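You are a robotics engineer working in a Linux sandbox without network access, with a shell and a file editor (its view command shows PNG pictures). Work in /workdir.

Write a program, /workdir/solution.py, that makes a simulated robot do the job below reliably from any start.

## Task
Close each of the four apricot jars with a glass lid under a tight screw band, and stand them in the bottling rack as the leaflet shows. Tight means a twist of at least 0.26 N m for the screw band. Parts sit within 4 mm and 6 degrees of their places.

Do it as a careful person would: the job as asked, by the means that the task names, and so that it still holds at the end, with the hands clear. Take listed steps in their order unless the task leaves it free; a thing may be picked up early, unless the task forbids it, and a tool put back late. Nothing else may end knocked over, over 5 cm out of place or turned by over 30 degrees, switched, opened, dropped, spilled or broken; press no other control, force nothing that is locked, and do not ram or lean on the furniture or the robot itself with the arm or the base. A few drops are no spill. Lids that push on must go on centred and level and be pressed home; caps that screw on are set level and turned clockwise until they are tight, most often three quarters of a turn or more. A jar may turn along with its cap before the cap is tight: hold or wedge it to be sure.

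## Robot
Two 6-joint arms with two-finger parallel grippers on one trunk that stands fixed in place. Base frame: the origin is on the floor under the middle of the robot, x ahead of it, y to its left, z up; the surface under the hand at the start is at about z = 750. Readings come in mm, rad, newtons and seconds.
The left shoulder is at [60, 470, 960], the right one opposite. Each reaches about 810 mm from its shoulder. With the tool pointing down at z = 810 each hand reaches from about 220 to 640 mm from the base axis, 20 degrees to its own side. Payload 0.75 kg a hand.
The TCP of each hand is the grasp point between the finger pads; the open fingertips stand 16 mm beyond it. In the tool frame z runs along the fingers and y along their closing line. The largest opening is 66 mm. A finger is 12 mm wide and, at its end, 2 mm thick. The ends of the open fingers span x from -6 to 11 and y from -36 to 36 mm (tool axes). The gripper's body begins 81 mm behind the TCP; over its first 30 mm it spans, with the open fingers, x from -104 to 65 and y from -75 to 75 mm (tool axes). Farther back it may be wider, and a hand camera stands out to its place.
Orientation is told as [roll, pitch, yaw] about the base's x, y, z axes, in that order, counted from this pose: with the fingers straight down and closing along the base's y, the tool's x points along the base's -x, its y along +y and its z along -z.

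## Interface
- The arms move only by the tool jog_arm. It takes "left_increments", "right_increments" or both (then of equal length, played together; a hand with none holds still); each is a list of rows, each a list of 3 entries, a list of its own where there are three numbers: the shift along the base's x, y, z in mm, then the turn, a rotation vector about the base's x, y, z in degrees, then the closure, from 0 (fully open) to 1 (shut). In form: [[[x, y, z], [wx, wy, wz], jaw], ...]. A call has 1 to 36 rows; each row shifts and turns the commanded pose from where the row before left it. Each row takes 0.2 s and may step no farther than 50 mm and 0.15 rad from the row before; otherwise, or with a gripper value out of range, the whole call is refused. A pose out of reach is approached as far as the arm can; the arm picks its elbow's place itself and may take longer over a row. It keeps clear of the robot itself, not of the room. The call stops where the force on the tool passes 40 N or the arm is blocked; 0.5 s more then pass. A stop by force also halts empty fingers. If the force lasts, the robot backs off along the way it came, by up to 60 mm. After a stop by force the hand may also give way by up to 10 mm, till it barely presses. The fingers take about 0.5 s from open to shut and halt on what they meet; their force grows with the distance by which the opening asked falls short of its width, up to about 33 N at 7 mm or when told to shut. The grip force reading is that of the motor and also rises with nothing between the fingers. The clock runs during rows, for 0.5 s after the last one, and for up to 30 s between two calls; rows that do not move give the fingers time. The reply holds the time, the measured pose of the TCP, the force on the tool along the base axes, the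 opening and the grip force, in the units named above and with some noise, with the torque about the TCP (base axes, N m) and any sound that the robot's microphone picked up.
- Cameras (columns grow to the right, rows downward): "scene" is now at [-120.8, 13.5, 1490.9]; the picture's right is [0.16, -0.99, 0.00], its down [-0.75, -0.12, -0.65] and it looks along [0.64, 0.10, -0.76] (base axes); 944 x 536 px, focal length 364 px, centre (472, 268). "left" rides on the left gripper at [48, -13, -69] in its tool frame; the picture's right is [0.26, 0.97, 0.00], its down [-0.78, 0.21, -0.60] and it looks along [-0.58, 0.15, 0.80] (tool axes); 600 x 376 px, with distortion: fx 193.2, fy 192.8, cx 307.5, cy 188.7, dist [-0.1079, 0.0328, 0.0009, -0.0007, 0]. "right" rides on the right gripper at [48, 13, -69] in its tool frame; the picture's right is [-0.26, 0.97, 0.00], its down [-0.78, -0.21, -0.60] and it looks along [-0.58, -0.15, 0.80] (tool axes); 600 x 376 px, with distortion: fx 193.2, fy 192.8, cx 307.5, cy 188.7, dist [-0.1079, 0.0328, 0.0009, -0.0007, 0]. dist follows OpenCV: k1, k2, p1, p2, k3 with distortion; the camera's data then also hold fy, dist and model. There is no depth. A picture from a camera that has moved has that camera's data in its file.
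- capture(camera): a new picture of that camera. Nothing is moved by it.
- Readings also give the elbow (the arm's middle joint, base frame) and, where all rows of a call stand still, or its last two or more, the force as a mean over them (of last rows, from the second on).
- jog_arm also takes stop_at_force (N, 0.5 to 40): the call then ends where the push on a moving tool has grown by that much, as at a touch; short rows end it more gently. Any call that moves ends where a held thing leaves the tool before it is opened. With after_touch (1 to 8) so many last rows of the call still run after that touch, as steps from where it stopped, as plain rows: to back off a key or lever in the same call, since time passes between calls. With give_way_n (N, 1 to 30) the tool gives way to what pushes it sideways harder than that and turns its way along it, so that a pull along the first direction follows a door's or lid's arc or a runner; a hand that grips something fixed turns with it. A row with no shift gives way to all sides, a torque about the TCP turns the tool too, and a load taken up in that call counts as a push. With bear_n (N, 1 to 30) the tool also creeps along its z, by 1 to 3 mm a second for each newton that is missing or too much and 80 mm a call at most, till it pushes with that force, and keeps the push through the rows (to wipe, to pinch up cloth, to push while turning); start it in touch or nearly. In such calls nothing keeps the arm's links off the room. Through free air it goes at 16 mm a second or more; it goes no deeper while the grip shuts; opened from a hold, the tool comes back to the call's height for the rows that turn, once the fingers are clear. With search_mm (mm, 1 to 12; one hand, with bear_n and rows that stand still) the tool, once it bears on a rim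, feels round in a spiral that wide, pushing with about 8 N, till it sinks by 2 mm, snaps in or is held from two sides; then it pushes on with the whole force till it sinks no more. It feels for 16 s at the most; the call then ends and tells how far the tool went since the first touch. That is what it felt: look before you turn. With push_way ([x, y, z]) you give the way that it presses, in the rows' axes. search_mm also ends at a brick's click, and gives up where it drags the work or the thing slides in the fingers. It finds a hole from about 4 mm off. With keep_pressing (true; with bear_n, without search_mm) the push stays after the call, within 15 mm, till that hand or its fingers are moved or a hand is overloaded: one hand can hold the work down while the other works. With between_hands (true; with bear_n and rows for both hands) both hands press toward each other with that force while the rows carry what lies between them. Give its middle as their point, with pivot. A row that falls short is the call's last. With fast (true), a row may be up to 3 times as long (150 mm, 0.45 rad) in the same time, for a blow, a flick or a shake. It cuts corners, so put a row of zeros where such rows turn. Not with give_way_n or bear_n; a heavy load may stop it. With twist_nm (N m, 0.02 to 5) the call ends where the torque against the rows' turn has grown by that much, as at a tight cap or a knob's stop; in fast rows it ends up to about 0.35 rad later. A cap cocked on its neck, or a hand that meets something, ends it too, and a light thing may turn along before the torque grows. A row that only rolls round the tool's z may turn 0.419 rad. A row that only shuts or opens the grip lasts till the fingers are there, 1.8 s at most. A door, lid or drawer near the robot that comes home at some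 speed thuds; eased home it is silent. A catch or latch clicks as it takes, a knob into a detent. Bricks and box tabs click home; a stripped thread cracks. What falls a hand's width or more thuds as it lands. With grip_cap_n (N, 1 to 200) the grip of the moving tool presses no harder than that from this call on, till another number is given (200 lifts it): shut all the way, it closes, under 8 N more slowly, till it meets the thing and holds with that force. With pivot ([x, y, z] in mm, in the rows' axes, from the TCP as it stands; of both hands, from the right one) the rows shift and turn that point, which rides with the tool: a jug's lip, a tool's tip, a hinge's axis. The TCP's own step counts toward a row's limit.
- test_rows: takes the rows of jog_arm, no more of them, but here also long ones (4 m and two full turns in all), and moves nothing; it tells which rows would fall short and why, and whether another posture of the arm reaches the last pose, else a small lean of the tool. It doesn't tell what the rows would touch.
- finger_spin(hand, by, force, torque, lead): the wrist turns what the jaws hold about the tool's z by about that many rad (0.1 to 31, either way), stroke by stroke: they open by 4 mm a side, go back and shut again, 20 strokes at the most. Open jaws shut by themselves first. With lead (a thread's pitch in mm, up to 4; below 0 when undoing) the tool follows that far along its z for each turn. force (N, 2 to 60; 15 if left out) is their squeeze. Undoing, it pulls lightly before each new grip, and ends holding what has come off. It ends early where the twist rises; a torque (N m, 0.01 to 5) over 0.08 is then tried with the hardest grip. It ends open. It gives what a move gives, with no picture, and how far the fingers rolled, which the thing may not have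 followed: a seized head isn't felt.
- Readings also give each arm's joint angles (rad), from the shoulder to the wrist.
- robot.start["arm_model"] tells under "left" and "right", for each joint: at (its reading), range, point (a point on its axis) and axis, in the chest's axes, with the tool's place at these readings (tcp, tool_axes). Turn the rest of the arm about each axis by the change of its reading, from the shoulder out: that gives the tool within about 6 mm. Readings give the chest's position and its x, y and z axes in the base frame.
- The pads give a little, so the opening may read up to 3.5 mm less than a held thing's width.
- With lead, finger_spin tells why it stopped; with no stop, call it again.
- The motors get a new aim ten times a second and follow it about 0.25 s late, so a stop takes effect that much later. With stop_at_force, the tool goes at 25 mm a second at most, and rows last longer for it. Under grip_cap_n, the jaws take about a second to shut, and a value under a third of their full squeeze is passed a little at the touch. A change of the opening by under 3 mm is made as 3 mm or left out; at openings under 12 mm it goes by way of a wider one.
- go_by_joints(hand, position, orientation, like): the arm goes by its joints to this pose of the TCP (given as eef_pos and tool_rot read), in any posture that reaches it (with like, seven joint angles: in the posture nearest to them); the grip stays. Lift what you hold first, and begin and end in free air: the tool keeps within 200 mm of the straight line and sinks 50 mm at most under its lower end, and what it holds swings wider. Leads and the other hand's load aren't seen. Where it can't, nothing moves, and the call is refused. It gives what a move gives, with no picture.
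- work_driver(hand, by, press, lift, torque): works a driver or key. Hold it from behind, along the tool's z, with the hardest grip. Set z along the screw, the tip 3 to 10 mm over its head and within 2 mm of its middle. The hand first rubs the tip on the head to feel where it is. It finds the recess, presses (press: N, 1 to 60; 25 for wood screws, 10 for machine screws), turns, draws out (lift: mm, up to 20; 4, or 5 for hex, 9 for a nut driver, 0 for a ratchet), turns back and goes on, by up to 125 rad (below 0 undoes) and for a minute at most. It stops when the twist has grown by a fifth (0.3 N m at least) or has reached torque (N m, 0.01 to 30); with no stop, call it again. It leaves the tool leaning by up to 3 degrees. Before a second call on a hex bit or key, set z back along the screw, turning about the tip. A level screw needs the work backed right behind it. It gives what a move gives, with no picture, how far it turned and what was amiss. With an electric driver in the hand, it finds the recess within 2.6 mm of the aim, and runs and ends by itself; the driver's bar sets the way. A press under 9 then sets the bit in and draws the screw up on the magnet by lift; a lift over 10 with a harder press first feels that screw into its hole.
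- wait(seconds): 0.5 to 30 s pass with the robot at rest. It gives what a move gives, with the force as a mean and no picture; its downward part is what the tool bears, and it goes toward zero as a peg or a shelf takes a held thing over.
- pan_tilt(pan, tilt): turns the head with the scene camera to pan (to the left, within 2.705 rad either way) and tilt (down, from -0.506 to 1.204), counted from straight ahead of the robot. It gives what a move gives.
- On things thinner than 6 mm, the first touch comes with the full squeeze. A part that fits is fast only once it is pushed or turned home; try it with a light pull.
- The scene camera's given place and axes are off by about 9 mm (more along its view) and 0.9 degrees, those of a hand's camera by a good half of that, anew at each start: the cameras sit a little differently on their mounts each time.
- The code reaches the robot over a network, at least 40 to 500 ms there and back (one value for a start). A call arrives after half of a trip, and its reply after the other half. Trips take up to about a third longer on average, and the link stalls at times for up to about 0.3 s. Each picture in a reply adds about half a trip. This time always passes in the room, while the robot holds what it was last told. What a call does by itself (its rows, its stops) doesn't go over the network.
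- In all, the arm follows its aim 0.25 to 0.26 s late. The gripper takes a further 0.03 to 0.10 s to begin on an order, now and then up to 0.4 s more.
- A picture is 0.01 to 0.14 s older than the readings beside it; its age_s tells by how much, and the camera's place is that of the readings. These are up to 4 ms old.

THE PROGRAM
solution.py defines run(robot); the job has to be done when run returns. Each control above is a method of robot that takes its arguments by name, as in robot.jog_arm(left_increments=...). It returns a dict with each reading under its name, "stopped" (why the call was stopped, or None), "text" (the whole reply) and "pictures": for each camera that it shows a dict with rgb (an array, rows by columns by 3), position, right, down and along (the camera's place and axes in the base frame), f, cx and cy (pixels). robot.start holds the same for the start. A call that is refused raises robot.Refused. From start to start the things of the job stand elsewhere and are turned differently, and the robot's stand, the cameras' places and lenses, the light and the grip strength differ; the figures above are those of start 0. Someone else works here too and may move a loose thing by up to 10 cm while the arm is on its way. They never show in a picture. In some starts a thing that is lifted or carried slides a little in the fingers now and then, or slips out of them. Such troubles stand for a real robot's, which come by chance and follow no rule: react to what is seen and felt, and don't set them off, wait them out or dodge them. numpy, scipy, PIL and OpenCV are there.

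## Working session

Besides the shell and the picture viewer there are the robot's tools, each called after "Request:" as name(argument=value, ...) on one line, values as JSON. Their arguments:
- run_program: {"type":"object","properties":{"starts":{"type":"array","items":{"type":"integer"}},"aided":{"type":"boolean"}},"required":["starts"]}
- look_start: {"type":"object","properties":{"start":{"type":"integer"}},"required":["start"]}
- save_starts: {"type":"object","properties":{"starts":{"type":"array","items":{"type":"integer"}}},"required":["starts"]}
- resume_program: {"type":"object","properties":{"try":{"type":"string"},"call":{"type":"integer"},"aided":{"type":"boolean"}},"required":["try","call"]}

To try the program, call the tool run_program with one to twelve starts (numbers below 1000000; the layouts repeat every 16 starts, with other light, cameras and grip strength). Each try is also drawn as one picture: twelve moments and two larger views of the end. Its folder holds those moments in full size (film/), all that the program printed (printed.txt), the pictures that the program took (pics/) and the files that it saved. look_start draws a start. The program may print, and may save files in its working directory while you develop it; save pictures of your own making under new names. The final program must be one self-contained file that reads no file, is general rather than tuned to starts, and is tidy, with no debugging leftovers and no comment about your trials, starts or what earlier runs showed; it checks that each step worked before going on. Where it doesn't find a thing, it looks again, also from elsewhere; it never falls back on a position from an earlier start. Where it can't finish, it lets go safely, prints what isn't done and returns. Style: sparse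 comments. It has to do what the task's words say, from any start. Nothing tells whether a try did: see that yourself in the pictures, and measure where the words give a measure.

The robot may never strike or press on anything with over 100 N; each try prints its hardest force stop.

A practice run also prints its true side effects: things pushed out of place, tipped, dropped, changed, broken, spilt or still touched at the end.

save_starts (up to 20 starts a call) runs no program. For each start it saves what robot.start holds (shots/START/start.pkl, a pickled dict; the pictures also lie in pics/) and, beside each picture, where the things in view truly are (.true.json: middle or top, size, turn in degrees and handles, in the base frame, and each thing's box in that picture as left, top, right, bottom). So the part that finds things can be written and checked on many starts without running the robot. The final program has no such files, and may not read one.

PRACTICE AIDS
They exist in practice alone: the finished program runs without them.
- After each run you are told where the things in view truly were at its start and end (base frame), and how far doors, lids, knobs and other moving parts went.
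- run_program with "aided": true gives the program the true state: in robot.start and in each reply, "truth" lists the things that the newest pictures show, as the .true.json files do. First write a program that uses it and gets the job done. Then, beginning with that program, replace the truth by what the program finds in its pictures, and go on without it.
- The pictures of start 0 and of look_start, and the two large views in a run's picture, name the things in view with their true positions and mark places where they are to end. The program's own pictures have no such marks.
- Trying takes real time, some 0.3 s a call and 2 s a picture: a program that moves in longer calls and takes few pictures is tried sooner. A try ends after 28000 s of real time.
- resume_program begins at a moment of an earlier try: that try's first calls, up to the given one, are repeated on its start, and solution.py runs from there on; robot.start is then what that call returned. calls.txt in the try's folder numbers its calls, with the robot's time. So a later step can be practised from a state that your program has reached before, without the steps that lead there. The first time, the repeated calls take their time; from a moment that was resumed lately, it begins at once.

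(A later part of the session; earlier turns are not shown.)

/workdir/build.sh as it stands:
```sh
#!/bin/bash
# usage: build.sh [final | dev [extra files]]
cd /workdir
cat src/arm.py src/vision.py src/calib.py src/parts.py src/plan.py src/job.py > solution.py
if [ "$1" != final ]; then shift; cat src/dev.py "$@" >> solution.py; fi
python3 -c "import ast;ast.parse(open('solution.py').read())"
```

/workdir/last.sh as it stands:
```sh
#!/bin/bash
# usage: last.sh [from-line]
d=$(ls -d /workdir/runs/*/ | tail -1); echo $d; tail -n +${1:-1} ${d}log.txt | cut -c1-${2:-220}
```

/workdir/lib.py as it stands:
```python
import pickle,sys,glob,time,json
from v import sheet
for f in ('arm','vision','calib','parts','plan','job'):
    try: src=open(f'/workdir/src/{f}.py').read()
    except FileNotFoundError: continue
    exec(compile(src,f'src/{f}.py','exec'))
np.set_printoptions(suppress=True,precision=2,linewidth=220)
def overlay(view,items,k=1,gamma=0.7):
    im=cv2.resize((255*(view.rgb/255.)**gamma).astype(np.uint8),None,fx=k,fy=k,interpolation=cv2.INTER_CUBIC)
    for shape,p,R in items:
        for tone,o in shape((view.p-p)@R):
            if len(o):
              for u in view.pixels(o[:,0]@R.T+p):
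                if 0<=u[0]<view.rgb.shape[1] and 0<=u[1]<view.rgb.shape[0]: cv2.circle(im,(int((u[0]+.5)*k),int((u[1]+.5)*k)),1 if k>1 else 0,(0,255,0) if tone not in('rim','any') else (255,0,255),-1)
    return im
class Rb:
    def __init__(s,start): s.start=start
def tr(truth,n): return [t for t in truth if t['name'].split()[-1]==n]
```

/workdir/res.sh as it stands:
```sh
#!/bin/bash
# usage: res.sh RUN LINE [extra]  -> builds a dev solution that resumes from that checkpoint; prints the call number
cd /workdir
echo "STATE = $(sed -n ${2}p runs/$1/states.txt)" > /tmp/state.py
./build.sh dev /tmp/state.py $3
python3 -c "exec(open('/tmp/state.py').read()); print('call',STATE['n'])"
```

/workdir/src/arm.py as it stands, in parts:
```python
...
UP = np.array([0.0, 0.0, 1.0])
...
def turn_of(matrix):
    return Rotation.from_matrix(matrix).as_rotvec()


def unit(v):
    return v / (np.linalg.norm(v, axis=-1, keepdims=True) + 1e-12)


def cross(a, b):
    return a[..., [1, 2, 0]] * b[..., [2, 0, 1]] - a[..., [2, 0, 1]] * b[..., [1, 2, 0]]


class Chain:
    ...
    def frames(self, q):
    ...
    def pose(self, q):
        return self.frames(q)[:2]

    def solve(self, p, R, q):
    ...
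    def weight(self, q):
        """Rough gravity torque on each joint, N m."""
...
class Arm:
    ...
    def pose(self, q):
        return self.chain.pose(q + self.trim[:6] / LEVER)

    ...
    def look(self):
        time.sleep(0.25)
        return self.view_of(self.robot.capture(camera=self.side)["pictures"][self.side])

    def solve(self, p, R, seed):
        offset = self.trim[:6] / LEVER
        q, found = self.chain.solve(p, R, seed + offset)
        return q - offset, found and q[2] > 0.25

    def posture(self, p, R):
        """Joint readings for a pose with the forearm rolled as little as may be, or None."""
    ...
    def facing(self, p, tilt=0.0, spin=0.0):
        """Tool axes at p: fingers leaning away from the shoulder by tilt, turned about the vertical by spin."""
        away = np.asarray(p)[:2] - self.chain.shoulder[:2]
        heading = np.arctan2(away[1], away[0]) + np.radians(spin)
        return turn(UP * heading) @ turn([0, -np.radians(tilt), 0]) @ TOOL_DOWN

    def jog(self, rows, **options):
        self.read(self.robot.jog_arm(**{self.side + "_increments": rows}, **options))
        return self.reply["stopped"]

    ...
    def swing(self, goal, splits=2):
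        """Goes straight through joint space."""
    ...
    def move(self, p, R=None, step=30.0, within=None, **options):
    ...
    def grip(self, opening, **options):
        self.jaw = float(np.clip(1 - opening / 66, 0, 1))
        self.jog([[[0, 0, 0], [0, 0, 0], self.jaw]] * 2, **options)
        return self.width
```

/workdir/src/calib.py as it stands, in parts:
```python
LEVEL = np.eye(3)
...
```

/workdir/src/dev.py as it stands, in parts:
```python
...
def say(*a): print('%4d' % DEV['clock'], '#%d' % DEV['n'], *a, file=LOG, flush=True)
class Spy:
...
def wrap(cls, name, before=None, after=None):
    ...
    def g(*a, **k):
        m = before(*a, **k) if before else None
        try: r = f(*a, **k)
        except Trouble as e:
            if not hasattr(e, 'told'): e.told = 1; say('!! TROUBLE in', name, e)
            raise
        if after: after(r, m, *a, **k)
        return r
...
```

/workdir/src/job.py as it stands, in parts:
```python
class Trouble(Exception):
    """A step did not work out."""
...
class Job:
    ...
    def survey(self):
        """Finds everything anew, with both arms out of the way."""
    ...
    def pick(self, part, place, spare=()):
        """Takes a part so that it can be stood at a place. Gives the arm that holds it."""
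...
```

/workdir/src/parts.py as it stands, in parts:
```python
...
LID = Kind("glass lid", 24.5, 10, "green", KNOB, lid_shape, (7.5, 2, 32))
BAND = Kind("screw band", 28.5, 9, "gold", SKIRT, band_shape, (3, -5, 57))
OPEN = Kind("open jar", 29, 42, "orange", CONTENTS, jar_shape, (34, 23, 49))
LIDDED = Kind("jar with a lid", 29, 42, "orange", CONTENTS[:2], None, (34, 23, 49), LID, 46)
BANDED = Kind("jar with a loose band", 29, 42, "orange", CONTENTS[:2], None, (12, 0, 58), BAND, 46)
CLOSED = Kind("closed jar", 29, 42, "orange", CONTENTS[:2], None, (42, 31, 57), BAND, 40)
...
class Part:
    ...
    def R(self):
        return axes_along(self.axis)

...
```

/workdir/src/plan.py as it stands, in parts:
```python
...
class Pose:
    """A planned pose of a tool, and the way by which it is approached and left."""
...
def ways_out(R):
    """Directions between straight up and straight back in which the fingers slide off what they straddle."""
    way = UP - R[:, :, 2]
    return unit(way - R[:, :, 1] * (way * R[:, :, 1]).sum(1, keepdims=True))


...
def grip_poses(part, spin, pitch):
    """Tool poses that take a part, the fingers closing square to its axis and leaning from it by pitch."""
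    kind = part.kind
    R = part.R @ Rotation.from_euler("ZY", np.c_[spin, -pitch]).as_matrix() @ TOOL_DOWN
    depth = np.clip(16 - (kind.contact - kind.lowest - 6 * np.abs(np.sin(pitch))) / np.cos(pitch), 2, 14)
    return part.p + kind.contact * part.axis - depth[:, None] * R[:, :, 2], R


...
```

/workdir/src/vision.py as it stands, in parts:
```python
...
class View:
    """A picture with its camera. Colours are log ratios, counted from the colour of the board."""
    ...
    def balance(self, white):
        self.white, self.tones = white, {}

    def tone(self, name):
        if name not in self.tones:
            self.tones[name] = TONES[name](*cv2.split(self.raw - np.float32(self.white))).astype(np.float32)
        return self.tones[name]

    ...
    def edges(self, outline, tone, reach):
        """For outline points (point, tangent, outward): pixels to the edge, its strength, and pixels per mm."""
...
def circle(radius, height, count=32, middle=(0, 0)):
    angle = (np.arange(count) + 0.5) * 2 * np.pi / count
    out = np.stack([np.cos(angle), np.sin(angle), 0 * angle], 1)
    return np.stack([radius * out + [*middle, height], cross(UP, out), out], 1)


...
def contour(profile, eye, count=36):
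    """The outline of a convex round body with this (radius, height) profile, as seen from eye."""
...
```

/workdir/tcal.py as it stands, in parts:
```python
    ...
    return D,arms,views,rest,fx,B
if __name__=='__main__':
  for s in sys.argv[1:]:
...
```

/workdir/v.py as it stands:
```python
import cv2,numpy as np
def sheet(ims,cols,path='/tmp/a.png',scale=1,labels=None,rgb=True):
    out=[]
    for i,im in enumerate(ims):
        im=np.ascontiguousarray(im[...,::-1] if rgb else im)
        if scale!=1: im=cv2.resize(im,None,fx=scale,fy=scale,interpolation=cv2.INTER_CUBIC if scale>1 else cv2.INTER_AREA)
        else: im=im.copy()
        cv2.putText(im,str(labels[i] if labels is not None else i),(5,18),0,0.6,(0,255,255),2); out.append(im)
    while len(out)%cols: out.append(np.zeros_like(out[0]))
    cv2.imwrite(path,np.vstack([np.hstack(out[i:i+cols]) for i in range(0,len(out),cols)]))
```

Request:
resume_program(try="018_start49", call=52, aided=true)

```text
start 49: the program ran to its end; ended at 105 s after 17 calls; force stops 0; side effects: ww bottling jar2 is still touched; picture: runs/021_start49/film.png
truly, at the start (base frame, mm): apricot preserve jar middle [614.0, 146.0, 804.0], turned 20.0 degrees; glass jar lid middle [537.0, 397.0, 760.0], turned 37.0 degrees; apricot preserve jar middle [713.0, -76.0, 804.0], turned -171.0 degrees; glass jar lid middle [454.0, -340.0, 772.0], turned 10.0 degrees; apricot preserve jar middle [432.0, 151.0, 804.0], turned 62.0 degrees; glass jar lid middle [575.0, 233.0, 772.0], turned 167.0 degrees; apricot preserve jar middle [434.0, -197.0, 804.0], turned 84.0 degrees; glass jar lid middle [603.0, -190.0, 772.0], turned 120.0 degrees; screw band middle [630.0, 320.0, 771.0], turned -90.0 degrees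; screw band middle [615.0, -379.0, 771.0], turned -144.0 degrees; screw band middle [525.0, 320.0, 771.0], turned -90.0 degrees; screw band middle [710.0, -334.0, 771.0], turned 21.0 degrees; bottling rack middle [555.0, -10.0, 784.0], turned -90.0 degrees; bottling board middle [570.0, -10.0, 756.0], turned -90.0 degrees
truly, at the end (base frame, mm): apricot preserve jar middle [614.0, 146.0, 804.0], turned 20.0 degrees; glass jar lid middle [537.0, 397.0, 760.0], turned 37.0 degrees; apricot preserve jar middle [699.0, -80.0, 806.0], turned -171.0 degrees; glass jar lid middle [454.0, -340.0, 772.0], turned 10.0 degrees; apricot preserve jar middle [432.0, 151.0, 804.0], turned 62.0 degrees; glass jar lid middle [575.0, 233.0, 772.0], turned 167.0 degrees; apricot preserve jar middle [434.0, -197.0, 804.0], turned 84.0 degrees; glass jar lid middle [603.0, -190.0, 772.0], turned 120.0 degrees; screw band middle [630.0, 320.0, 771.0], turned -90.0 degrees; screw band middle [615.0, -379.0, 771.0], turned -144.0 degrees; screw band middle [525.0, 320.0, 771.0], turned -90.0 degrees; bottling board middle [570.0, -10.0, 756.0], turned -90.0 degrees; bottling rack middle [555.0, -10.0, 784.0], turned -90.0 degrees; apricot batch leaflet middle [872.0, 262.0, 883.0], turned -93.0 degrees
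FAILED Trouble('the arm was stopped')
```

```bash
cd /workdir; ./last.sh
```

```text
/workdir/runs/021_start49/
   0 #55 survey j(435,-191)1.2 j(613,146)1.1 j(430,151)1.2 b(621,-377)1.5 b(716,-331)1.4 b(527,323)1.3 b(632,323)1.2 l(571,233)1.3 l(603,-187)1.3 l(455,-337)1.3 l(530,392)1.1 j(710,-71)0.9
   0 #55 pick open jar [710.4 -71.1 804. ] T0 s0.90 jar err [-5.4  0.2  0. ] T0 y-171
  89 #57   inspect r open jar [715.4 -73.5 804. ] T0 s1.33 jar err [-0.3 -2.2 -0. ] T0 y-171 change 5.6
  94 #62   inspect r open jar [715.1 -73.  804. ] T0 s1.10 jar err [-0.6 -1.7 -0. ] T0 y-171 change 0.6
  99 #65   grip r 56.1 [713.1 -74.7 839.7]
 101 #67   hold r w56.1 [31.7 -0.3 21.4] [-50.5  -1.3] open jar [711.2 -77.3 802.6] T1 s1.04 jar err [ 0.4 -1.  -2.4] T1 y-172
 104 #69    reply go_by_joints stopped (right hand): the arm was blocked; the commanded pose is now the measured one ['stops so far: 1', 'stopped (right hand): the arm was blocked; the commanded pose is now the measured 
 104 #69 !! TROUBLE in travel the arm was stopped
 104 #69 Trouble('the arm was stopped') [('run', 1363), ('run', 1292), ('work', 1286), ('step', 1275), ('fetch_jar', 1195), ('carry', 1174), ('travel', 1010), ('require', 993)]
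 104 #69 end
```

```bash
cd /workdir; cat >> src/dev.py <<'E'
VERBOSE = False
def _mv(r, m, arm, p, R=None, *a, **k):
    if VERBOSE: say('    move', arm.side[0], 'from', m, 'to', np.asarray(p), 'miss', arm.p - p, 'ang %.1f' % (0 if R is None else np.degrees(np.linalg.norm(turn_of(arm.R @ R.T)))), 'q', np.degrees(arm.q), 'F', arm.reply[arm.side + '_wrist_force'], r)
wrap(Arm, 'move', before=lambda arm, *a, **k: arm.p, after=_mv)
wrap(Arm, 'swing', after=lambda r, m, arm, goal, *a: VERBOSE and say('    swing', arm.side[0], arm.p, 'miss', arm.p - arm.pose(goal)[0], 'q', np.degrees(arm.q), r))
E
echo "VERBOSE = True" > /tmp/vb.py; ./res.sh 018_start49 1 /tmp/vb.py
```

```text
call 52
```

Request:
resume_program(try="018_start49", call=52, aided=true)

```text
start 49: the program ran to its end; ended at 106 s after 18 calls; force stops 0; side effects: ww bottling jar2 is still touched; picture: runs/022_start49/film.png
truly, at the start (base frame, mm): apricot preserve jar middle [614.0, 146.0, 804.0], turned 20.0 degrees; glass jar lid middle [537.0, 397.0, 760.0], turned 37.0 degrees; apricot preserve jar middle [713.0, -76.0, 804.0], turned -171.0 degrees; glass jar lid middle [454.0, -340.0, 772.0], turned 10.0 degrees; apricot preserve jar middle [432.0, 151.0, 804.0], turned 62.0 degrees; glass jar lid middle [575.0, 233.0, 772.0], turned 167.0 degrees; apricot preserve jar middle [434.0, -197.0, 804.0], turned 84.0 degrees; glass jar lid middle [603.0, -190.0, 772.0], turned 120.0 degrees; screw band middle [630.0, 320.0, 771.0], turned -90.0 degrees; screw band middle [615.0, -379.0, 771.0], turned -144.0 degrees; screw band middle [525.0, 320.0, 771.0], turned -90.0 degrees; screw band middle [710.0, -334.0, 771.0], turned 21.0 degrees; bottling rack middle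 [555.0, -10.0, 784.0], turned -90.0 degrees; bottling board middle [570.0, -10.0, 756.0], turned -90.0 degrees
truly, at the end (base frame, mm): apricot preserve jar middle [614.0, 146.0, 804.0], turned 20.0 degrees; glass jar lid middle [537.0, 397.0, 760.0], turned 37.0 degrees; apricot preserve jar middle [707.0, -82.0, 807.0], turned -172.0 degrees; glass jar lid middle [454.0, -340.0, 772.0], turned 10.0 degrees; apricot preserve jar middle [432.0, 151.0, 804.0], turned 62.0 degrees; glass jar lid middle [575.0, 233.0, 772.0], turned 167.0 degrees; apricot preserve jar middle [434.0, -197.0, 804.0], turned 84.0 degrees; glass jar lid middle [603.0, -190.0, 772.0], turned 120.0 degrees; screw band middle [630.0, 320.0, 771.0], turned -90.0 degrees; screw band middle [615.0, -379.0, 771.0], turned -144.0 degrees; screw band middle [525.0, 320.0, 771.0], turned -90.0 degrees; bottling board middle [570.0, -10.0, 756.0], turned -90.0 degrees; bottling rack middle [555.0, -10.0, 784.0], turned -90.0 degrees; apricot batch leaflet middle [872.0, 262.0, 883.0], turned -93.0 degrees
FAILED Trouble('the arm was stopped')
```

```bash
cd /workdir; ./last.sh 3
```

```text
/workdir/runs/022_start49/
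  89 #56     swing r [681.9 -87.4 886.5] miss [-0.7 -0.3  0.4] q [ 31.3  52.8  61.  -32.8   4.3  34.8] True
  89 #57   inspect r open jar [715.5 -73.5 804. ] T0 s1.35 jar err [-0.3 -2.2 -0. ] T0 y-171 change 5.6
  97 #63     move r from [681.9 -87.4 886.5] to [701.9 -81.3 859.7] miss [-1.   0.4 -1.6] ang 0.2 q [ 30.8  60.5  51.2 -13.7   5.9  15.3] F [-7.2, -7.4, 1.8] True
  97 #64   inspect r open jar [715.4 -73.1 804. ] T0 s1.08 jar err [-0.3 -1.8 -0. ] T0 y-171 change 0.4
  99 #65     move r from [701.  -80.9 858.2] to [710.6 -75.8 843.6] miss [ 1.4 -0.3  2.7] ang 0.5 q [ 30.8  65.4  43.6 -11.2   8.5  13.2] F [-10.4, -8.6, 3.0] True
 100 #66     move r from [712.  -76.1 846.3] to [712.9 -74.5 839.4] miss [-0.3 -0.1  1.7] ang 0.2 q [30.8 66.5 42.5 -8.4  8.6  9.9] F [-11.0, -6.1, 3.7] True
 101 #67   grip r 54.9 [713.5 -74.2 841.3]
 103 #68     move r from [713.5 -74.2 841.3] to [713.5 -74.2 876.3] miss [ -3.7  -3.2 -34.2] ang 0.0 q [30.6 65.5 42.7 -5.2 11.6  6.9] F [19.1, 14.4, -10.3] True
 103 #69   hold r w54.6 [32.8 -0.4 20.2] [-49.   -0.6] open jar [711.9 -76.5 803.7] T3 s1.05 jar err [-0.8 -1.2 -1.3] T2 y-172
 105 #70    reply jog_arm stopped in row 4 (right hand): the arm was blocked; the commanded pose is now the measured one ['stops so far: 1', 'stopped in row 4 (right hand): the arm was blocked; the commanded pose is now 
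 105 #70     move r from [709.8 -77.4 842.1] to [709.8 -77.4 877.1] miss [ -4.1  -2.3 -31.5] ang 0.0 q [30.7 64.3 42.7 -4.2 15.8  6. ] F [-3.3, -1.7, -0.4] False
 105 #70 !! TROUBLE in travel the arm was stopped
 105 #70 Trouble('the arm was stopped') [('run', 1363), ('run', 1292), ('work', 1286), ('step', 1275), ('fetch_jar', 1195), ('carry', 1174), ('travel', 1008), ('require', 993)]
 105 #70 end
```

```bash
cd /workdir; cat runs/022_start49/calls.txt | tail -8; cat > /tmp/x.py <<'E'
def _exp(j):
    arm=j.arms[1]; arm.jaw=1.0
    say('q',np.degrees(arm.q),arm.p,arm.width)
    for i in range(12):
        r=arm.jog([[[0,0,5],[0,0,0],1.0]]*2+[[[0,0,0],[0,0,0],1.0]]*2); F=arm.reply['right_wrist_force']; T=arm.reply['right_wrist_torque']; arm.look()
        say(i,r,np.degrees(arm.q),arm.p,F,T,arm.width,[t['centre'] for t in DEV['truth'] if t['name'].endswith('jar') and t['centre'][0]>650])
        if r: break
    raise Trouble('done')
Job.step=_exp
E
./res.sh 018_start49 1 /tmp/x.py
```

```text
63 97.0 s jog_arm
64 97.5 s capture
65 99.2 s jog_arm
66 100.3 s jog_arm
67 101.6 s jog_arm
68 103.2 s jog_arm
69 103.7 s capture
70 105.6 s jog_arm
call 52
```

Request:
resume_program(try="022_start49", call=67, aided=true)

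```text
start 49: the program ran to its end; ended at 127 s after 24 calls; force stops 0; side effects: ww bottling jar2 is still touched; picture: runs/023_start49/film.png
truly, at the start (base frame, mm): apricot preserve jar middle [614.0, 146.0, 804.0], turned 20.0 degrees; glass jar lid middle [537.0, 397.0, 760.0], turned 37.0 degrees; apricot preserve jar middle [713.0, -76.0, 804.0], turned -171.0 degrees; glass jar lid middle [454.0, -340.0, 772.0], turned 10.0 degrees; apricot preserve jar middle [432.0, 151.0, 804.0], turned 62.0 degrees; glass jar lid middle [575.0, 233.0, 772.0], turned 167.0 degrees; apricot preserve jar middle [434.0, -197.0, 804.0], turned 84.0 degrees; glass jar lid middle [603.0, -190.0, 772.0], turned 120.0 degrees; screw band middle [630.0, 320.0, 771.0], turned -90.0 degrees; screw band middle [615.0, -379.0, 771.0], turned -144.0 degrees; screw band middle [525.0, 320.0, 771.0], turned -90.0 degrees; screw band middle [710.0, -334.0, 771.0], turned 21.0 degrees; bottling rack middle [555.0, -10.0, 784.0], turned -90.0 degrees; bottling board middle [570.0, -10.0, 756.0], turned -90.0 degrees
truly, at the end (base frame, mm): apricot preserve jar middle [614.0, 146.0, 804.0], turned 20.0 degrees; glass jar lid middle [537.0, 397.0, 760.0], turned 37.0 degrees; apricot preserve jar middle [708.0, -83.0, 818.0], turned -172.0 degrees; glass jar lid middle [454.0, -340.0, 772.0], turned 10.0 degrees; apricot preserve jar middle [432.0, 151.0, 804.0], turned 62.0 degrees; glass jar lid middle [575.0, 233.0, 772.0], turned 167.0 degrees; apricot preserve jar middle [434.0, -197.0, 804.0], turned 84.0 degrees; glass jar lid middle [603.0, -190.0, 772.0], turned 120.0 degrees; screw band middle [630.0, 320.0, 771.0], turned -90.0 degrees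; screw band middle [615.0, -379.0, 771.0], turned -144.0 degrees; screw band middle [525.0, 320.0, 771.0], turned -90.0 degrees; bottling board middle [570.0, -10.0, 756.0], turned -90.0 degrees; bottling rack middle [555.0, -10.0, 784.0], turned -90.0 degrees; apricot batch leaflet middle [872.0, 262.0, 883.0], turned -93.0 degrees
FAILED Trouble('done')
```

```bash
cd /workdir; ./last.sh 1
```

```text
/workdir/runs/023_start49/
   0 #54 q [30.8 66.8 41.5 -8.6  9.4 10.1] [713.3 -73.8 841.7] 54.6
 104 #56 0 None [30.8 66.9 40.9 -7.5 10.6  9.1] [713.3 -73.9 841.8] [-6.7, -3.9, 1.4] [0.15, -0.18, 0.02] 54.6 [[713.0, -76.0, 804.0]]
 107 #58 1 None [30.7 66.7 41.  -6.3 10.9  7.9] [712.9 -74.5 842.1] [2.4, 2.1, -1.3] [0.13, -0.24, 0.08] 54.6 [[713.0, -76.0, 804.0]]
 109 #60 2 None [30.8 66.5 40.7 -6.5 12.4  8.1] [712.2 -75.1 842.9] [8.0, 5.1, -5.4] [0.07, -0.04, 0.01] 54.3 [[712.0, -77.0, 805.0]]
 111 #62 3 None [30.7 66.3 40.7 -5.5 13.1  7. ] [711.5 -75.8 843.1] [8.9, 7.1, -7.1] [0.1, -0.15, 0.04] 54.3 [[711.0, -78.0, 805.0]]
 113 #64 4 None [30.8 66.2 40.7 -5.8 14.1  7.3] [710.7 -76.7 842.6] [14.3, 10.3, -9.3] [0.09, -0.16, 0.0] 54.3 [[710.0, -79.0, 805.0]]
 115 #66 5 None [30.8 65.9 40.7 -5.9 15.3  7.5] [709.6 -77.7 842.8] [10.9, 7.9, -8.8] [0.12, -0.18, 0.03] 54.3 [[709.0, -80.0, 805.0]]
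 117 #68 6 None [30.7 65.7 40.6 -4.6 16.4  6.1] [708.6 -78.3 843.3] [8.6, 5.1, -9.6] [0.09, -0.19, 0.05] 54.3 [[708.0, -81.0, 805.0]]
 120 #70 7 None [30.7 65.6 40.4 -4.6 17.2  6.1] [707.8 -78.8 843.2] [13.9, 10.2, -11.2] [0.12, -0.2, 0.01] 54.0 [[707.0, -82.0, 805.0]]
 122 #72 8 None [30.8 65.6 39.2 -4.4 19.2  5.9] [708.1 -79.  846.8] [10.6, 7.0, -12.2] [0.08, -0.19, 0.01] 54.0 [[707.0, -82.0, 809.0]]
 124 #74 9 None [30.8 65.6 38.2 -4.2 20.7  5.8] [708.6 -78.8 851.1] [12.6, 7.9, -13.3] [0.1, -0.18, 0.02] 54.0 [[708.0, -82.0, 813.0]]
 126 #75    reply jog_arm stopped in row 4 (right hand): the arm was blocked; the commanded pose is now the measured one ['stops so far: 1', 'stopped in row 4 (right hand): the arm was blocked; the commanded pose is now 
 126 #76 10 stopped in row 4 (right hand): the arm was blocked; the commanded pose is now the measured one [30.7 65.5 36.8 -3.4 22.7  4.9] [709.2 -78.8 857.2] [-8.4, -5.9, -2.0] [0.06, -0.16, 0.0] 54.0 [[708.0, -83.0, 81
 126 #76 Trouble('done') [('run', 1363), ('run', 1292), ('work', 1286), ('_exp', 1380)]
 126 #76 end
```

```bash
cd /workdir; cat > /tmp/x.py <<'E'
def tau(arm):
    p,R,pts,ax=arm.chain.frames(arm.q); F=np.array(arm.reply[arm.side+'_wrist_force']); T=np.array(arm.reply[arm.side+'_wrist_torque'])
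    return (ax*(cross((p-pts)/1000,F)+T)).sum(1)
def steps(arm,n,d,tag):
    for i in range(n):
        r=arm.jog([[[0,0,d/2],[0,0,0],arm.jaw]]*2+[[[0,0,0],[0,0,0],arm.jaw]]*4)
        say(tag,i,bool(r),np.degrees(arm.q)[[1,2,4]],arm.p,tau(arm)[[1,2,4]],arm.chain.weight(arm.q)[1].round(1))
        if r: break
def _exp(j):
    arm=j.arms[1]; arm.grip(66)
    steps(arm,8,10,'up'); steps(arm,6,-10,'down'); steps(arm,7,10,'up')
    j.survey()
    jar=min([p for p in j.room.parts if p.kind is OPEN],key=lambda p:np.linalg.norm(p.p-[614,146,804]))
    arm=j.pick(jar,np.array([340,0,792.])); steps(arm,9,10,'up'); steps(arm,7,-10,'down')
    raise Trouble('done')
Job.step=_exp
E
./res.sh 018_start49 1 /tmp/x.py
```

```text
call 52
```

Request:
resume_program(try="022_start49", call=67, aided=true)

```text
start 49: the program ran to its end; ended at 193 s after 51 calls; force stops 0; side effects: ww bottling jar1 is still touched; picture: runs/024_start49/film.png
truly, at the start (base frame, mm): apricot preserve jar middle [614.0, 146.0, 804.0], turned 20.0 degrees; glass jar lid middle [537.0, 397.0, 760.0], turned 37.0 degrees; apricot preserve jar middle [713.0, -76.0, 804.0], turned -171.0 degrees; glass jar lid middle [454.0, -340.0, 772.0], turned 10.0 degrees; apricot preserve jar middle [432.0, 151.0, 804.0], turned 62.0 degrees; glass jar lid middle [575.0, 233.0, 772.0], turned 167.0 degrees; apricot preserve jar middle [434.0, -197.0, 804.0], turned 84.0 degrees; glass jar lid middle [603.0, -190.0, 772.0], turned 120.0 degrees; screw band middle [630.0, 320.0, 771.0], turned -90.0 degrees; screw band middle [615.0, -379.0, 771.0], turned -144.0 degrees; screw band middle [525.0, 320.0, 771.0], turned -90.0 degrees; screw band middle [710.0, -334.0, 771.0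], turned 21.0 degrees; bottling rack middle [555.0, -10.0, 784.0], turned -90.0 degrees; bottling board middle [570.0, -10.0, 756.0], turned -90.0 degrees
truly, at the end (base frame, mm): apricot preserve jar middle [618.0, 148.0, 865.0], turned 20.0 degrees; glass jar lid middle [537.0, 397.0, 760.0], turned 37.0 degrees; apricot preserve jar middle [713.0, -76.0, 804.0], turned -171.0 degrees; glass jar lid middle [454.0, -340.0, 772.0], turned 10.0 degrees; apricot preserve jar middle [432.0, 151.0, 804.0], turned 62.0 degrees; glass jar lid middle [575.0, 233.0, 772.0], turned 167.0 degrees; apricot preserve jar middle [434.0, -197.0, 804.0], turned 84.0 degrees; glass jar lid middle [603.0, -190.0, 772.0], turned 120.0 degrees; screw band middle [630.0, 320.0, 771.0], turned -90.0 degrees; screw band middle [615.0, -379.0, 771.0], turned -144.0 degrees; screw band middle [525.0, 320.0, 771.0], turned -90.0 degrees; screw band middle [710.0, -334.0, 771.0], turned 21.0 degrees; bottling rack middle [555.0, -10.0, 784.0], turned -90.0 degrees; bottling board middle [570.0, -10.0, 756.0], turned -90.0 degrees; apricot batch leaflet middle [872.0, 262.0, 883.0], turned -93.0 degrees; khaki shorts middle [591.0, -523.0, 783.0], its own corners (two of the hem, then the upper outer ends) [[601.0, -478.0, 751.0], [472.0, -487.0, 751.0], [473.0, -591.0, 756.0], [621.0, -617.0, 752.0]], the middle of its top edge [515.0, -544.0, 751.0], 18% lying open
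FAILED Trouble('done')
```

```bash
cd /workdir; ./last.sh 1 150
```

```text
/workdir/runs/024_start49/
 107 #56 up 0 False [66.8 41.5  9.7] [713.  -74.2 840.7] [0.5 0.7 0.3] 11.3
 109 #57 up 1 False [66.9 41.2 10.8] [712.4 -75.5 838.2] [1.5 0.8 0.1] 11.3
 111 #58 up 2 False [66.8 41.1 11.9] [711.3 -75.9 837.4] [2.4 1.3 0.3] 11.3
 113 #59 up 3 False [65.4 41.4 12.3] [712.5 -75.2 852.7] [ 1.5 -0.5 -0.6] 11.3
 115 #60 up 4 False [64.8 41.3 13.6] [712.3 -76.  858. ] [2.6 1.  0.1] 11.3
 117 #61 up 5 False [63.8 41.  14.9] [712.4 -76.2 868. ] [1.9 0.9 0.2] 11.3
 119 #62 up 6 False [63.  41.1 15.8] [712.1 -76.2 876.5] [3.1 1.8 0.6] 11.2
 121 #63 up 7 False [62.4 40.2 17.2] [713.  -76.  886.4] [3.2 2.  0.7] 11.3
 123 #64 down 0 False [62.4 40.2 16.4] [714.3 -75.3 890.1] [ 0.6 -0.7 -0.5] 11.3
 125 #65 down 1 False [62.3 40.4 15.3] [715.4 -74.6 892.6] [-0.2 -1.  -0.5] 11.3
 126 #66 down 2 False [62.3 40.8 14.2] [715.9 -74.2 892.4] [-0.4 -0.5 -0.2] 11.3
 128 #67 down 3 False [62.6 41.5 12.9] [715.4 -74.2 887.2] [-2.2 -1.7 -0.6] 11.3
 130 #68 down 4 False [63.5 42.1 11.7] [714.5 -74.8 874.2] [-1.2 -0.2  0.2] 11.3
 132 #69 down 5 False [64.9 41.7 11.2] [714.3 -75.1 860.5] [-0.5  1.2  0.9] 11.3
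 134 #70 up 0 False [64.8 41.8 11.3] [714.  -75.4 859.6] [ 0.2 -0.1 -0.2] 11.3
 136 #71 up 1 False [64.8 41.7 12.7] [712.5 -76.4 856.4] [1.8 1.1 0.3] 11.3
 138 #72 up 2 False [64.7 41.6 13.6] [711.6 -76.6 856.3] [2.4 1.5 0.5] 11.3
 140 #73 up 3 False [63.9 41.1 14.9] [712.2 -76.2 866.8] [3.7 2.3 0.7] 11.3
 142 #74 up 4 False [63.2 40.7 16.1] [712.8 -76.7 876.1] [2.8 1.9 0.7] 11.3
 144 #75 up 5 False [62.5 39.9 17.4] [713.3 -76.  886.9] [2.8 1.6 0.5] 11.3
 146 #76 up 6 False [61.7 39.4 18.6] [714.  -76.  898.7] [1.5 0.6 0. ] 11.3
 149 #78 survey j(435,-191)1.2 j(617,145)1.2 j(430,151)1.2 b(716,-331)1.4 b(621,-377)1.5 b(527,323)1.4 b(632,324)1.2 l(571,233)1.3 l(603,-187)1.3 l(45
 149 #78 pick open jar [617.7 145.5 804. ] T0 s1.17 jar err [ 2.8 -4.4 -0. ] T0 y20
 152 #80   inspect l open jar [615.2 148.7 804. ] T0 s1.03 jar err [ 0.3 -1.2 -0. ] T0 y20 change 4.1
 155 #82   inspect l open jar [616.3 149.1 804. ] T0 s0.95 jar err [ 1.4 -0.8 -0. ] T0 y20 change 1.2
 159 #85   grip l 57.3 [614.6 150.  842.1]
 161 #87   hold l w57.3 [11.9  0.8 34.8] [-17.8  -0.7] open jar [614.6 150.8 831.3] T5 s0.95 jar err [ 0.7 -1.1  0.3] T0 y20
 163 #88 up 0 False [49.6 50.  57.7] [613.5 150.9 877.9] [ 3.1  0.9 -0.6] 10.4
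 165 #89 up 1 False [49.1 49.2 58.8] [614.  151.2 887.5] [3.9 2.1 0.2] 10.3
 167 #90 up 2 False [48.9 47.6 60.6] [614.7 150.7 897.3] [ 4.1  1.9 -0. ] 10.4
 169 #91 up 3 False [48.8 45.8 62.4] [615.7 150.6 907.9] [ 3.5  1.6 -0.1] 10.4
 171 #92 up 4 False [48.6 44.6 63.9] [615.3 150.9 916.2] [ 4.2  2.  -0.1] 10.4
 173 #93 up 5 False [48.6 41.2 66.7] [617.4 150.  934.7] [3.5 1.8 0.1] 10.4
 175 #94 up 6 False [48.4 39.1 68.6] [617.8 149.8 948. ] [3.3 2.  0.4] 10.4
 177 #95 up 7 False [48.5 35.6 71.4] [618.6 149.2 966.6] [3.4 2.9 1.5] 10.4
 179 #96 up 8 False [48.5 31.6 74.4] [618.7 149.2 989.3] [3.4 3.8 2.6] 10.3
 181 #97 down 0 False [48.5 35.4 71.5] [618.7 149.4 967.4] [ 0.3 -1.1 -1.4] 10.4
 183 #98 down 1 False [48.4 38.8 69. ] [617.9 150.3 950. ] [ 0.5 -1.7 -2.1] 10.4
 185 #99 down 2 False [48.4 41.2 66.8] [617.3 150.4 937. ] [ 0.6 -1.9 -2.3] 10.4
 187 #100 down 3 False [48.3 43.8 64.6] [616.3 151.3 923.6] [ 0.9 -1.8 -2.2] 10.3
 189 #101 down 4 False [48.2 45.8 62.6] [616.  151.6 914.7] [ 1.3 -1.7 -2.2] 10.3
 191 #102 down 5 False [48.2 46.7 61.2] [617.1 150.8 910.2] [ 1.4 -1.1 -1.6] 10.3
 193 #103 down 6 False [48.2 48.2 59.5] [617.  151.  903.1] [ 0.9 -1.2 -1.4] 10.3
 193 #103 Trouble('done') [('run', 1363), ('run', 1292), ('work', 1286), ('_exp', 1387)]
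 193 #103 end
```

```bash
cd /workdir; cat > /tmp/x.py <<'E'
def _exp(j):
    j.survey(); arm=j.arms[1]
    jar=min([p for p in j.room.parts if p.kind is OPEN],key=lambda p:np.linalg.norm(p.p-[434,-197,804]))
    global plan_grasp
    def plan_grasp(room,arms,part,place,spare):
        away=part.p-arm.chain.shoulder; p,R=grip_poses(part,np.array([np.arctan2(away[1],away[0])]),np.radians([56.]))
        return Pose(arm,p[0],R[0],ways_out(R)[0],0)
    j.pick(jar,np.array([340,0,792.])); arm.move(arm.p+80*UP)
    for r in (560,620,660,690,710,730,750):
        p=arm.chain.shoulder*[1,1,0]+[r*0.96,r*0.28,960]; R=arm.facing(p,56); q=arm.posture(p,R)
        if q is None: say(r,'none'); continue
        arm.swing(q-[0,0.06,0,0,0,0]); arm.swing(q); q0=arm.q.copy(); out=[]
        for k in range(4):
            p0,R0=arm.chain.pose(q-[0,0.03*k,0,0,0,0]); p1,R1=arm.chain.pose(q-[0,0.03*k+0.03,0,0,0,0])
            st=arm.jog([[((p1-p0)/2).tolist(),(np.degrees(turn_of(R1@R0.T))/2).tolist(),1.0]]*2+[[[0,0,0],[0,0,0],1.0]]*3)
            out.append(np.degrees(arm.q-q0)[1])
            if st: break
        say(r,'q',np.degrees(q),'sag',np.degrees(q0-q),'w %.2f'%arm.chain.weight(q0)[1],'lift',np.array(out),arm.p,arm.reply['right_wrist_force'])
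    raise Trouble('done')
Job.step=_exp
E
./res.sh 018_start49 1 /tmp/x.py
```

```text
call 52
```

Request:
resume_program(try="018_start49", call=52, aided=true)

```text
start 49: the program ran to its end; ended at 110 s after 28 calls; force stops 0; side effects: none; picture: runs/025_start49/film.png
truly, at the start (base frame, mm): apricot preserve jar middle [614.0, 146.0, 804.0], turned 20.0 degrees; glass jar lid middle [537.0, 397.0, 760.0], turned 37.0 degrees; apricot preserve jar middle [713.0, -76.0, 804.0], turned -171.0 degrees; glass jar lid middle [454.0, -340.0, 772.0], turned 10.0 degrees; apricot preserve jar middle [432.0, 151.0, 804.0], turned 62.0 degrees; glass jar lid middle [575.0, 233.0, 772.0], turned 167.0 degrees; apricot preserve jar middle [434.0, -197.0, 804.0], turned 84.0 degrees; glass jar lid middle [603.0, -190.0, 772.0], turned 120.0 degrees; screw band middle [630.0, 320.0, 771.0], turned -90.0 degrees; screw band middle [615.0, -379.0, 771.0], turned -144.0 degrees; screw band middle [525.0, 320.0, 771.0], turned -90.0 degrees; screw band middle [710.0, -334.0, 771.0], turned 21.0 degrees; bottling rack middle [555.0, -10.0, 784.0], turned -90.0 degrees; bottling board middle [570.0, -10.0, 756.0], turned -90.0 degrees
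truly, at the end (base frame, mm): apricot preserve jar middle [614.0, 146.0, 804.0], turned 20.0 degrees; glass jar lid middle [537.0, 397.0, 760.0], turned 37.0 degrees; apricot preserve jar middle [713.0, -76.0, 804.0], turned -171.0 degrees; glass jar lid middle [454.0, -340.0, 772.0], turned 10.0 degrees; apricot preserve jar middle [432.0, 151.0, 804.0], turned 62.0 degrees; glass jar lid middle [575.0, 233.0, 772.0], turned 167.0 degrees; apricot preserve jar middle [434.0, -197.0, 804.0], turned 84.0 degrees; glass jar lid middle [603.0, -190.0, 772.0], turned 120.0 degrees; screw band middle [630.0, 320.0, 771.0], turned -90.0 degrees; screw band middle [615.0, -379.0, 771.0], turned -144.0 degrees; screw band middle [525.0, 320.0, 771.0], turned -90.0 degrees; screw band middle [710.0, -334.0, 771.0], turned 21.0 degrees; bottling rack middle [555.0, -10.0, 784.0], turned -90.0 degrees; bottling board middle [570.0, -10.0, 756.0], turned -90.0 degrees; khaki shorts middle [591.0, -523.0, 783.0], its own corners (two of the hem, then the upper outer ends) [[601.0, -478.0, 751.0], [472.0, -487.0, 751.0], [473.0, -591.0, 756.0], [621.0, -617.0, 752.0]], the middle of its top edge [515.0, -544.0, 751.0], 18% lying open
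FAILED Trouble('the open jar keeps moving')
```

```bash
cd /workdir; ./last.sh 2 250
```

```text
/workdir/runs/025_start49/
   0 #55 pick open jar [ 435.2 -191.1  804. ] T0 s1.21 jar err [-2.5  3.5 -0. ] T0 y84
  87 #57   inspect r open jar [ 435.  -194.3  804. ] T0 s1.27 jar err [-2.7  0.2 -0. ] T0 y84 change 3.3
  92 #62   inspect r open jar [ 442.7 -189.5  804. ] T0 s1.00 jar err [ 5.  5. -0.] T0 y84 change 9.1
  95 #65   inspect r open jar [ 435.1 -194.5  804. ] T0 s1.28 jar err [-2.6  0.1 -0. ] T0 y84 change 9.0
  96 #67   inspect r open jar [ 434.6 -194.6  804. ] T0 s1.26 jar err [-3.1 -0.  -0. ] T0 y84 change 0.6
  99 #69   inspect r open jar [ 441.4 -191.1  804. ] T0 s1.00 jar err [ 3.7  3.4 -0. ] T0 y84 change 7.7
 101 #72   inspect r open jar [ 435.4 -194.5  804. ] T0 s1.27 jar err [-2.3  0.1 -0. ] T0 y84 change 6.9
 108 #79   inspect r open jar [ 442.6 -189.7  804. ] T0 s0.99 jar err [ 4.8  4.8 -0. ] T0 y84 change 8.6
 109 #80 !! TROUBLE in pick the open jar keeps moving
 109 #80 Trouble('the open jar keeps moving') [('run', 1363), ('run', 1292), ('work', 1286), ('_exp', 1380), ('pick', 1150)]
 109 #80 end
```

```bash
cd /workdir; cat > fv.py <<'E'
from lib import *
KINDS={k.name:k for k in (LID,BAND,OPEN,LIDDED,BANDED,CLOSED)}
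def load(run): return pickle.load(open(glob.glob(f'runs/{run}*/fits.pkl')[0],'rb'))
def view_of(f):
    v=View(f['pic']); v.p,v.R=f['p'],f['R']; v.balance(f['white']); v.clear=np.unpackbits(f['clear'])[:v.clear.size].reshape(v.clear.shape); return v
def part_of(f): return Part(KINDS[f['kind']],f['pp'],f['axis'])
def show(f,part=None,tone=None):
    v=view_of(f); part=part or part_of(f)
    if tone: v.rgb=np.repeat((255*v.tone(tone)).astype(np.uint8)[...,None],3,2)
    im=overlay(v,[(part.kind.shape,part.p,part.R)]); im[v.clear==0]=im[v.clear==0]*0.7+np.array([0,0,60]); return im
if __name__=='__main__':
    F=load(sys.argv[1]); ns=list(map(int,sys.argv[2:])); S=[f for f in F if f['n'] in ns]
    sheet([show(f) for f in S],2 if len(S)<5 else 3,labels=['%d %s'%(f['n'],f['tag']) for f in S])
E
python3 fv.py 025 57 62 65 69
```

```text
(no output)
```

View /tmp/a.png

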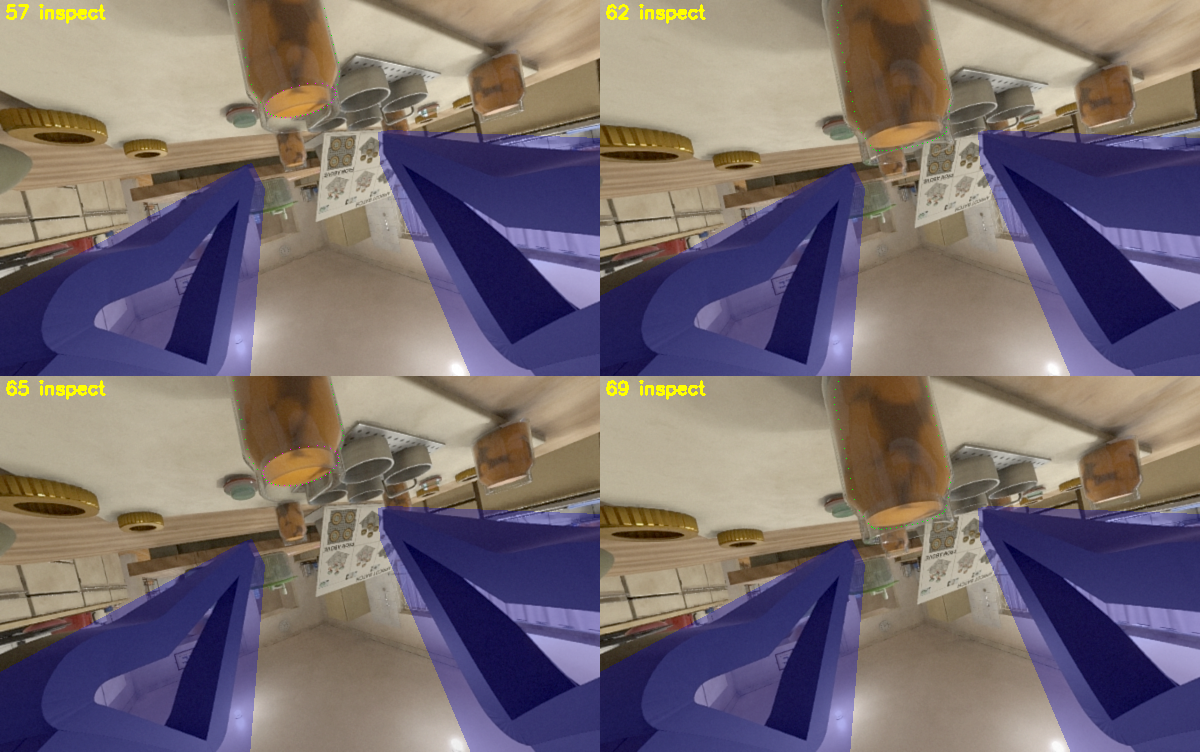

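```bash
cd /workdir; cat > t.py <<'E'
from fv import *
F=load('025'); ims=[]
for n in (57,62):
    f=[f for f in F if f['n']==n][0]; P=Part(OPEN,[435.,-194.4,804])
    for tone in (None,'orange'):
        v=view_of(f)
        if tone: v.rgb=np.repeat((255*v.tone(tone)).astype(np.uint8)[...,None],3,2)
        ims.append(overlay(v,[(P.kind.shape,P.p,P.R)],3,1)[:560,600:1150])
sheet(ims,2)
E
python3 t.py
```

```text
(no output)
```

View /tmp/a.png

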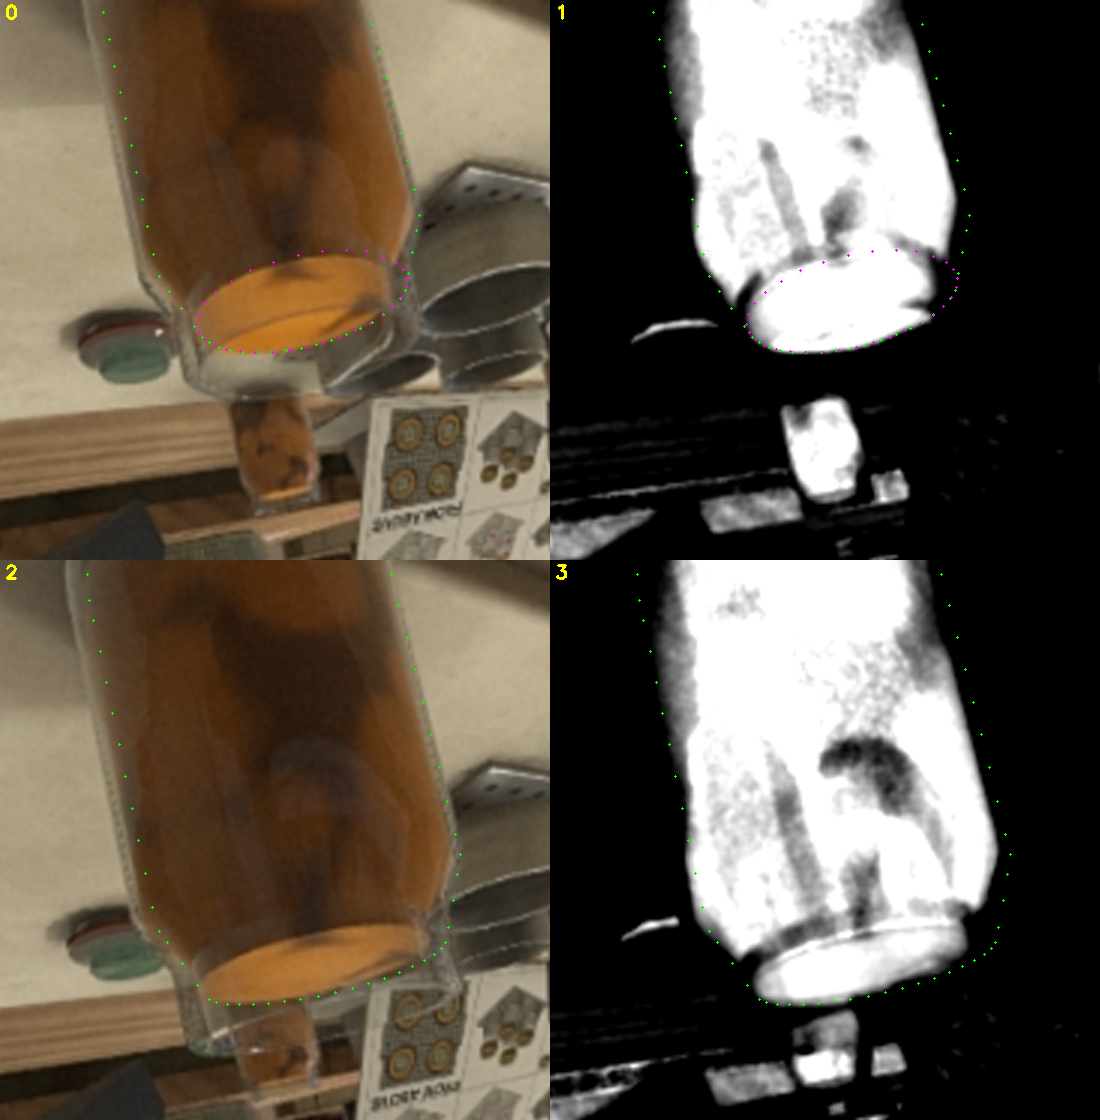

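```bash
cd /workdir; cat > t.py <<'E'
from fv import *
import lib
from scipy.optimize import least_squares
data=[]
for run in ('020','022','024','025'):
    for f in load(run):
        if f['kind']=='open jar' and f['tag']=='inspect':
            J=[np.array(t['centre'])+[2.2,3.6,0] for t in tr(f['truth'],'jar')]; J=min(J,key=lambda x:np.linalg.norm(x-f['pp']))
            data.append((view_of(f),J,run,f['n']))
keys=sorted({tuple(d[1]) for d in data})
def shape(x):
    rb,hs,rn,hn,ht,hb=x
    def s(eye):
        b=contour([(rb,hb),(rb,hs),(rn,hn)],eye); return [('orange',b[b[:,0,2]<hn-0.1]),('any',circle(rn,ht))]
    return s
x=np.array([25.2,19.5,19.6,26,33.5,-37]); D={k:np.zeros(2) for k in keys}
for it in range(8):
    A=[];b=[];w=[]
    for v,J,run,n in data:
        p=J+[*D[tuple(J)],0]
        for k,(tone,o) in enumerate(shape(x)(v.p-p)):
            o2=o.copy(); o2[:,0]+=p; off,wt,g,seen=v.edges(o2,tone,6 if it<3 else 3.5)
            h=o[:,0,2]; rad=unit(o[:,0]*[1,1,0]); gr=(g*rad).sum(1); gz=g[:,2]; M=np.zeros((len(o),6+2*len(keys)))
            if k==0:
                t=np.clip((h-x[1])/(x[3]-x[1]),0,1); M[:,0]=gr*(1-t); M[:,2]=gr*t; M[:,1]=gz*(1-t)*(h>x[1]-.01); M[:,3]=gz*t; M[:,5]=gz*(h<x[5]+.01)
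            else: M[:,2]=gr; M[:,4]=gz
            i=keys.index(tuple(J)); M[:,6+2*i:8+2*i]=g[:,:2]; A.append(M); b.append(off); w.append(wt/(1+(off/1.5)**2))
    A=np.vstack(A);b=np.concatenate(b);w=np.concatenate(w); H=(A.T*w)@A+np.diag([.1]*6+[1.]*(2*len(keys))); st=np.linalg.solve(H,(A.T*w)@b-np.r_[np.zeros(6),np.concatenate([D[k] for k in keys])])
    x=x+st[:6]
    for i,k in enumerate(keys): D[k]=D[k]+st[6+2*i:8+2*i]
print(x,np.sqrt(np.diag(np.linalg.inv(H)))[:6],D)
sheet([overlay(v,[(shape(x),J+[*D[tuple(J)],0],LEVEL)],2,1)[:420,380:800] for v,J,_,_ in data[2:8]],3)
E
python3 t.py
```

```text
[ 25.62  17.77  20.44  29.12  32.82 -27.03] [0.07 0.41 0.07 0.54 0.07 0.47] {(np.float64(436.2), np.float64(-193.4), np.float64(804.0)): array([ 0.77, -1.08]), (np.float64(616.2), np.float64(149.6), np.float64(804.0)): array([ 1.59, -0.71]), (np.float64(715.2), np.float64(-72.4), np.float64(804.0)): array([ 0.75, -1.1 ])}
```

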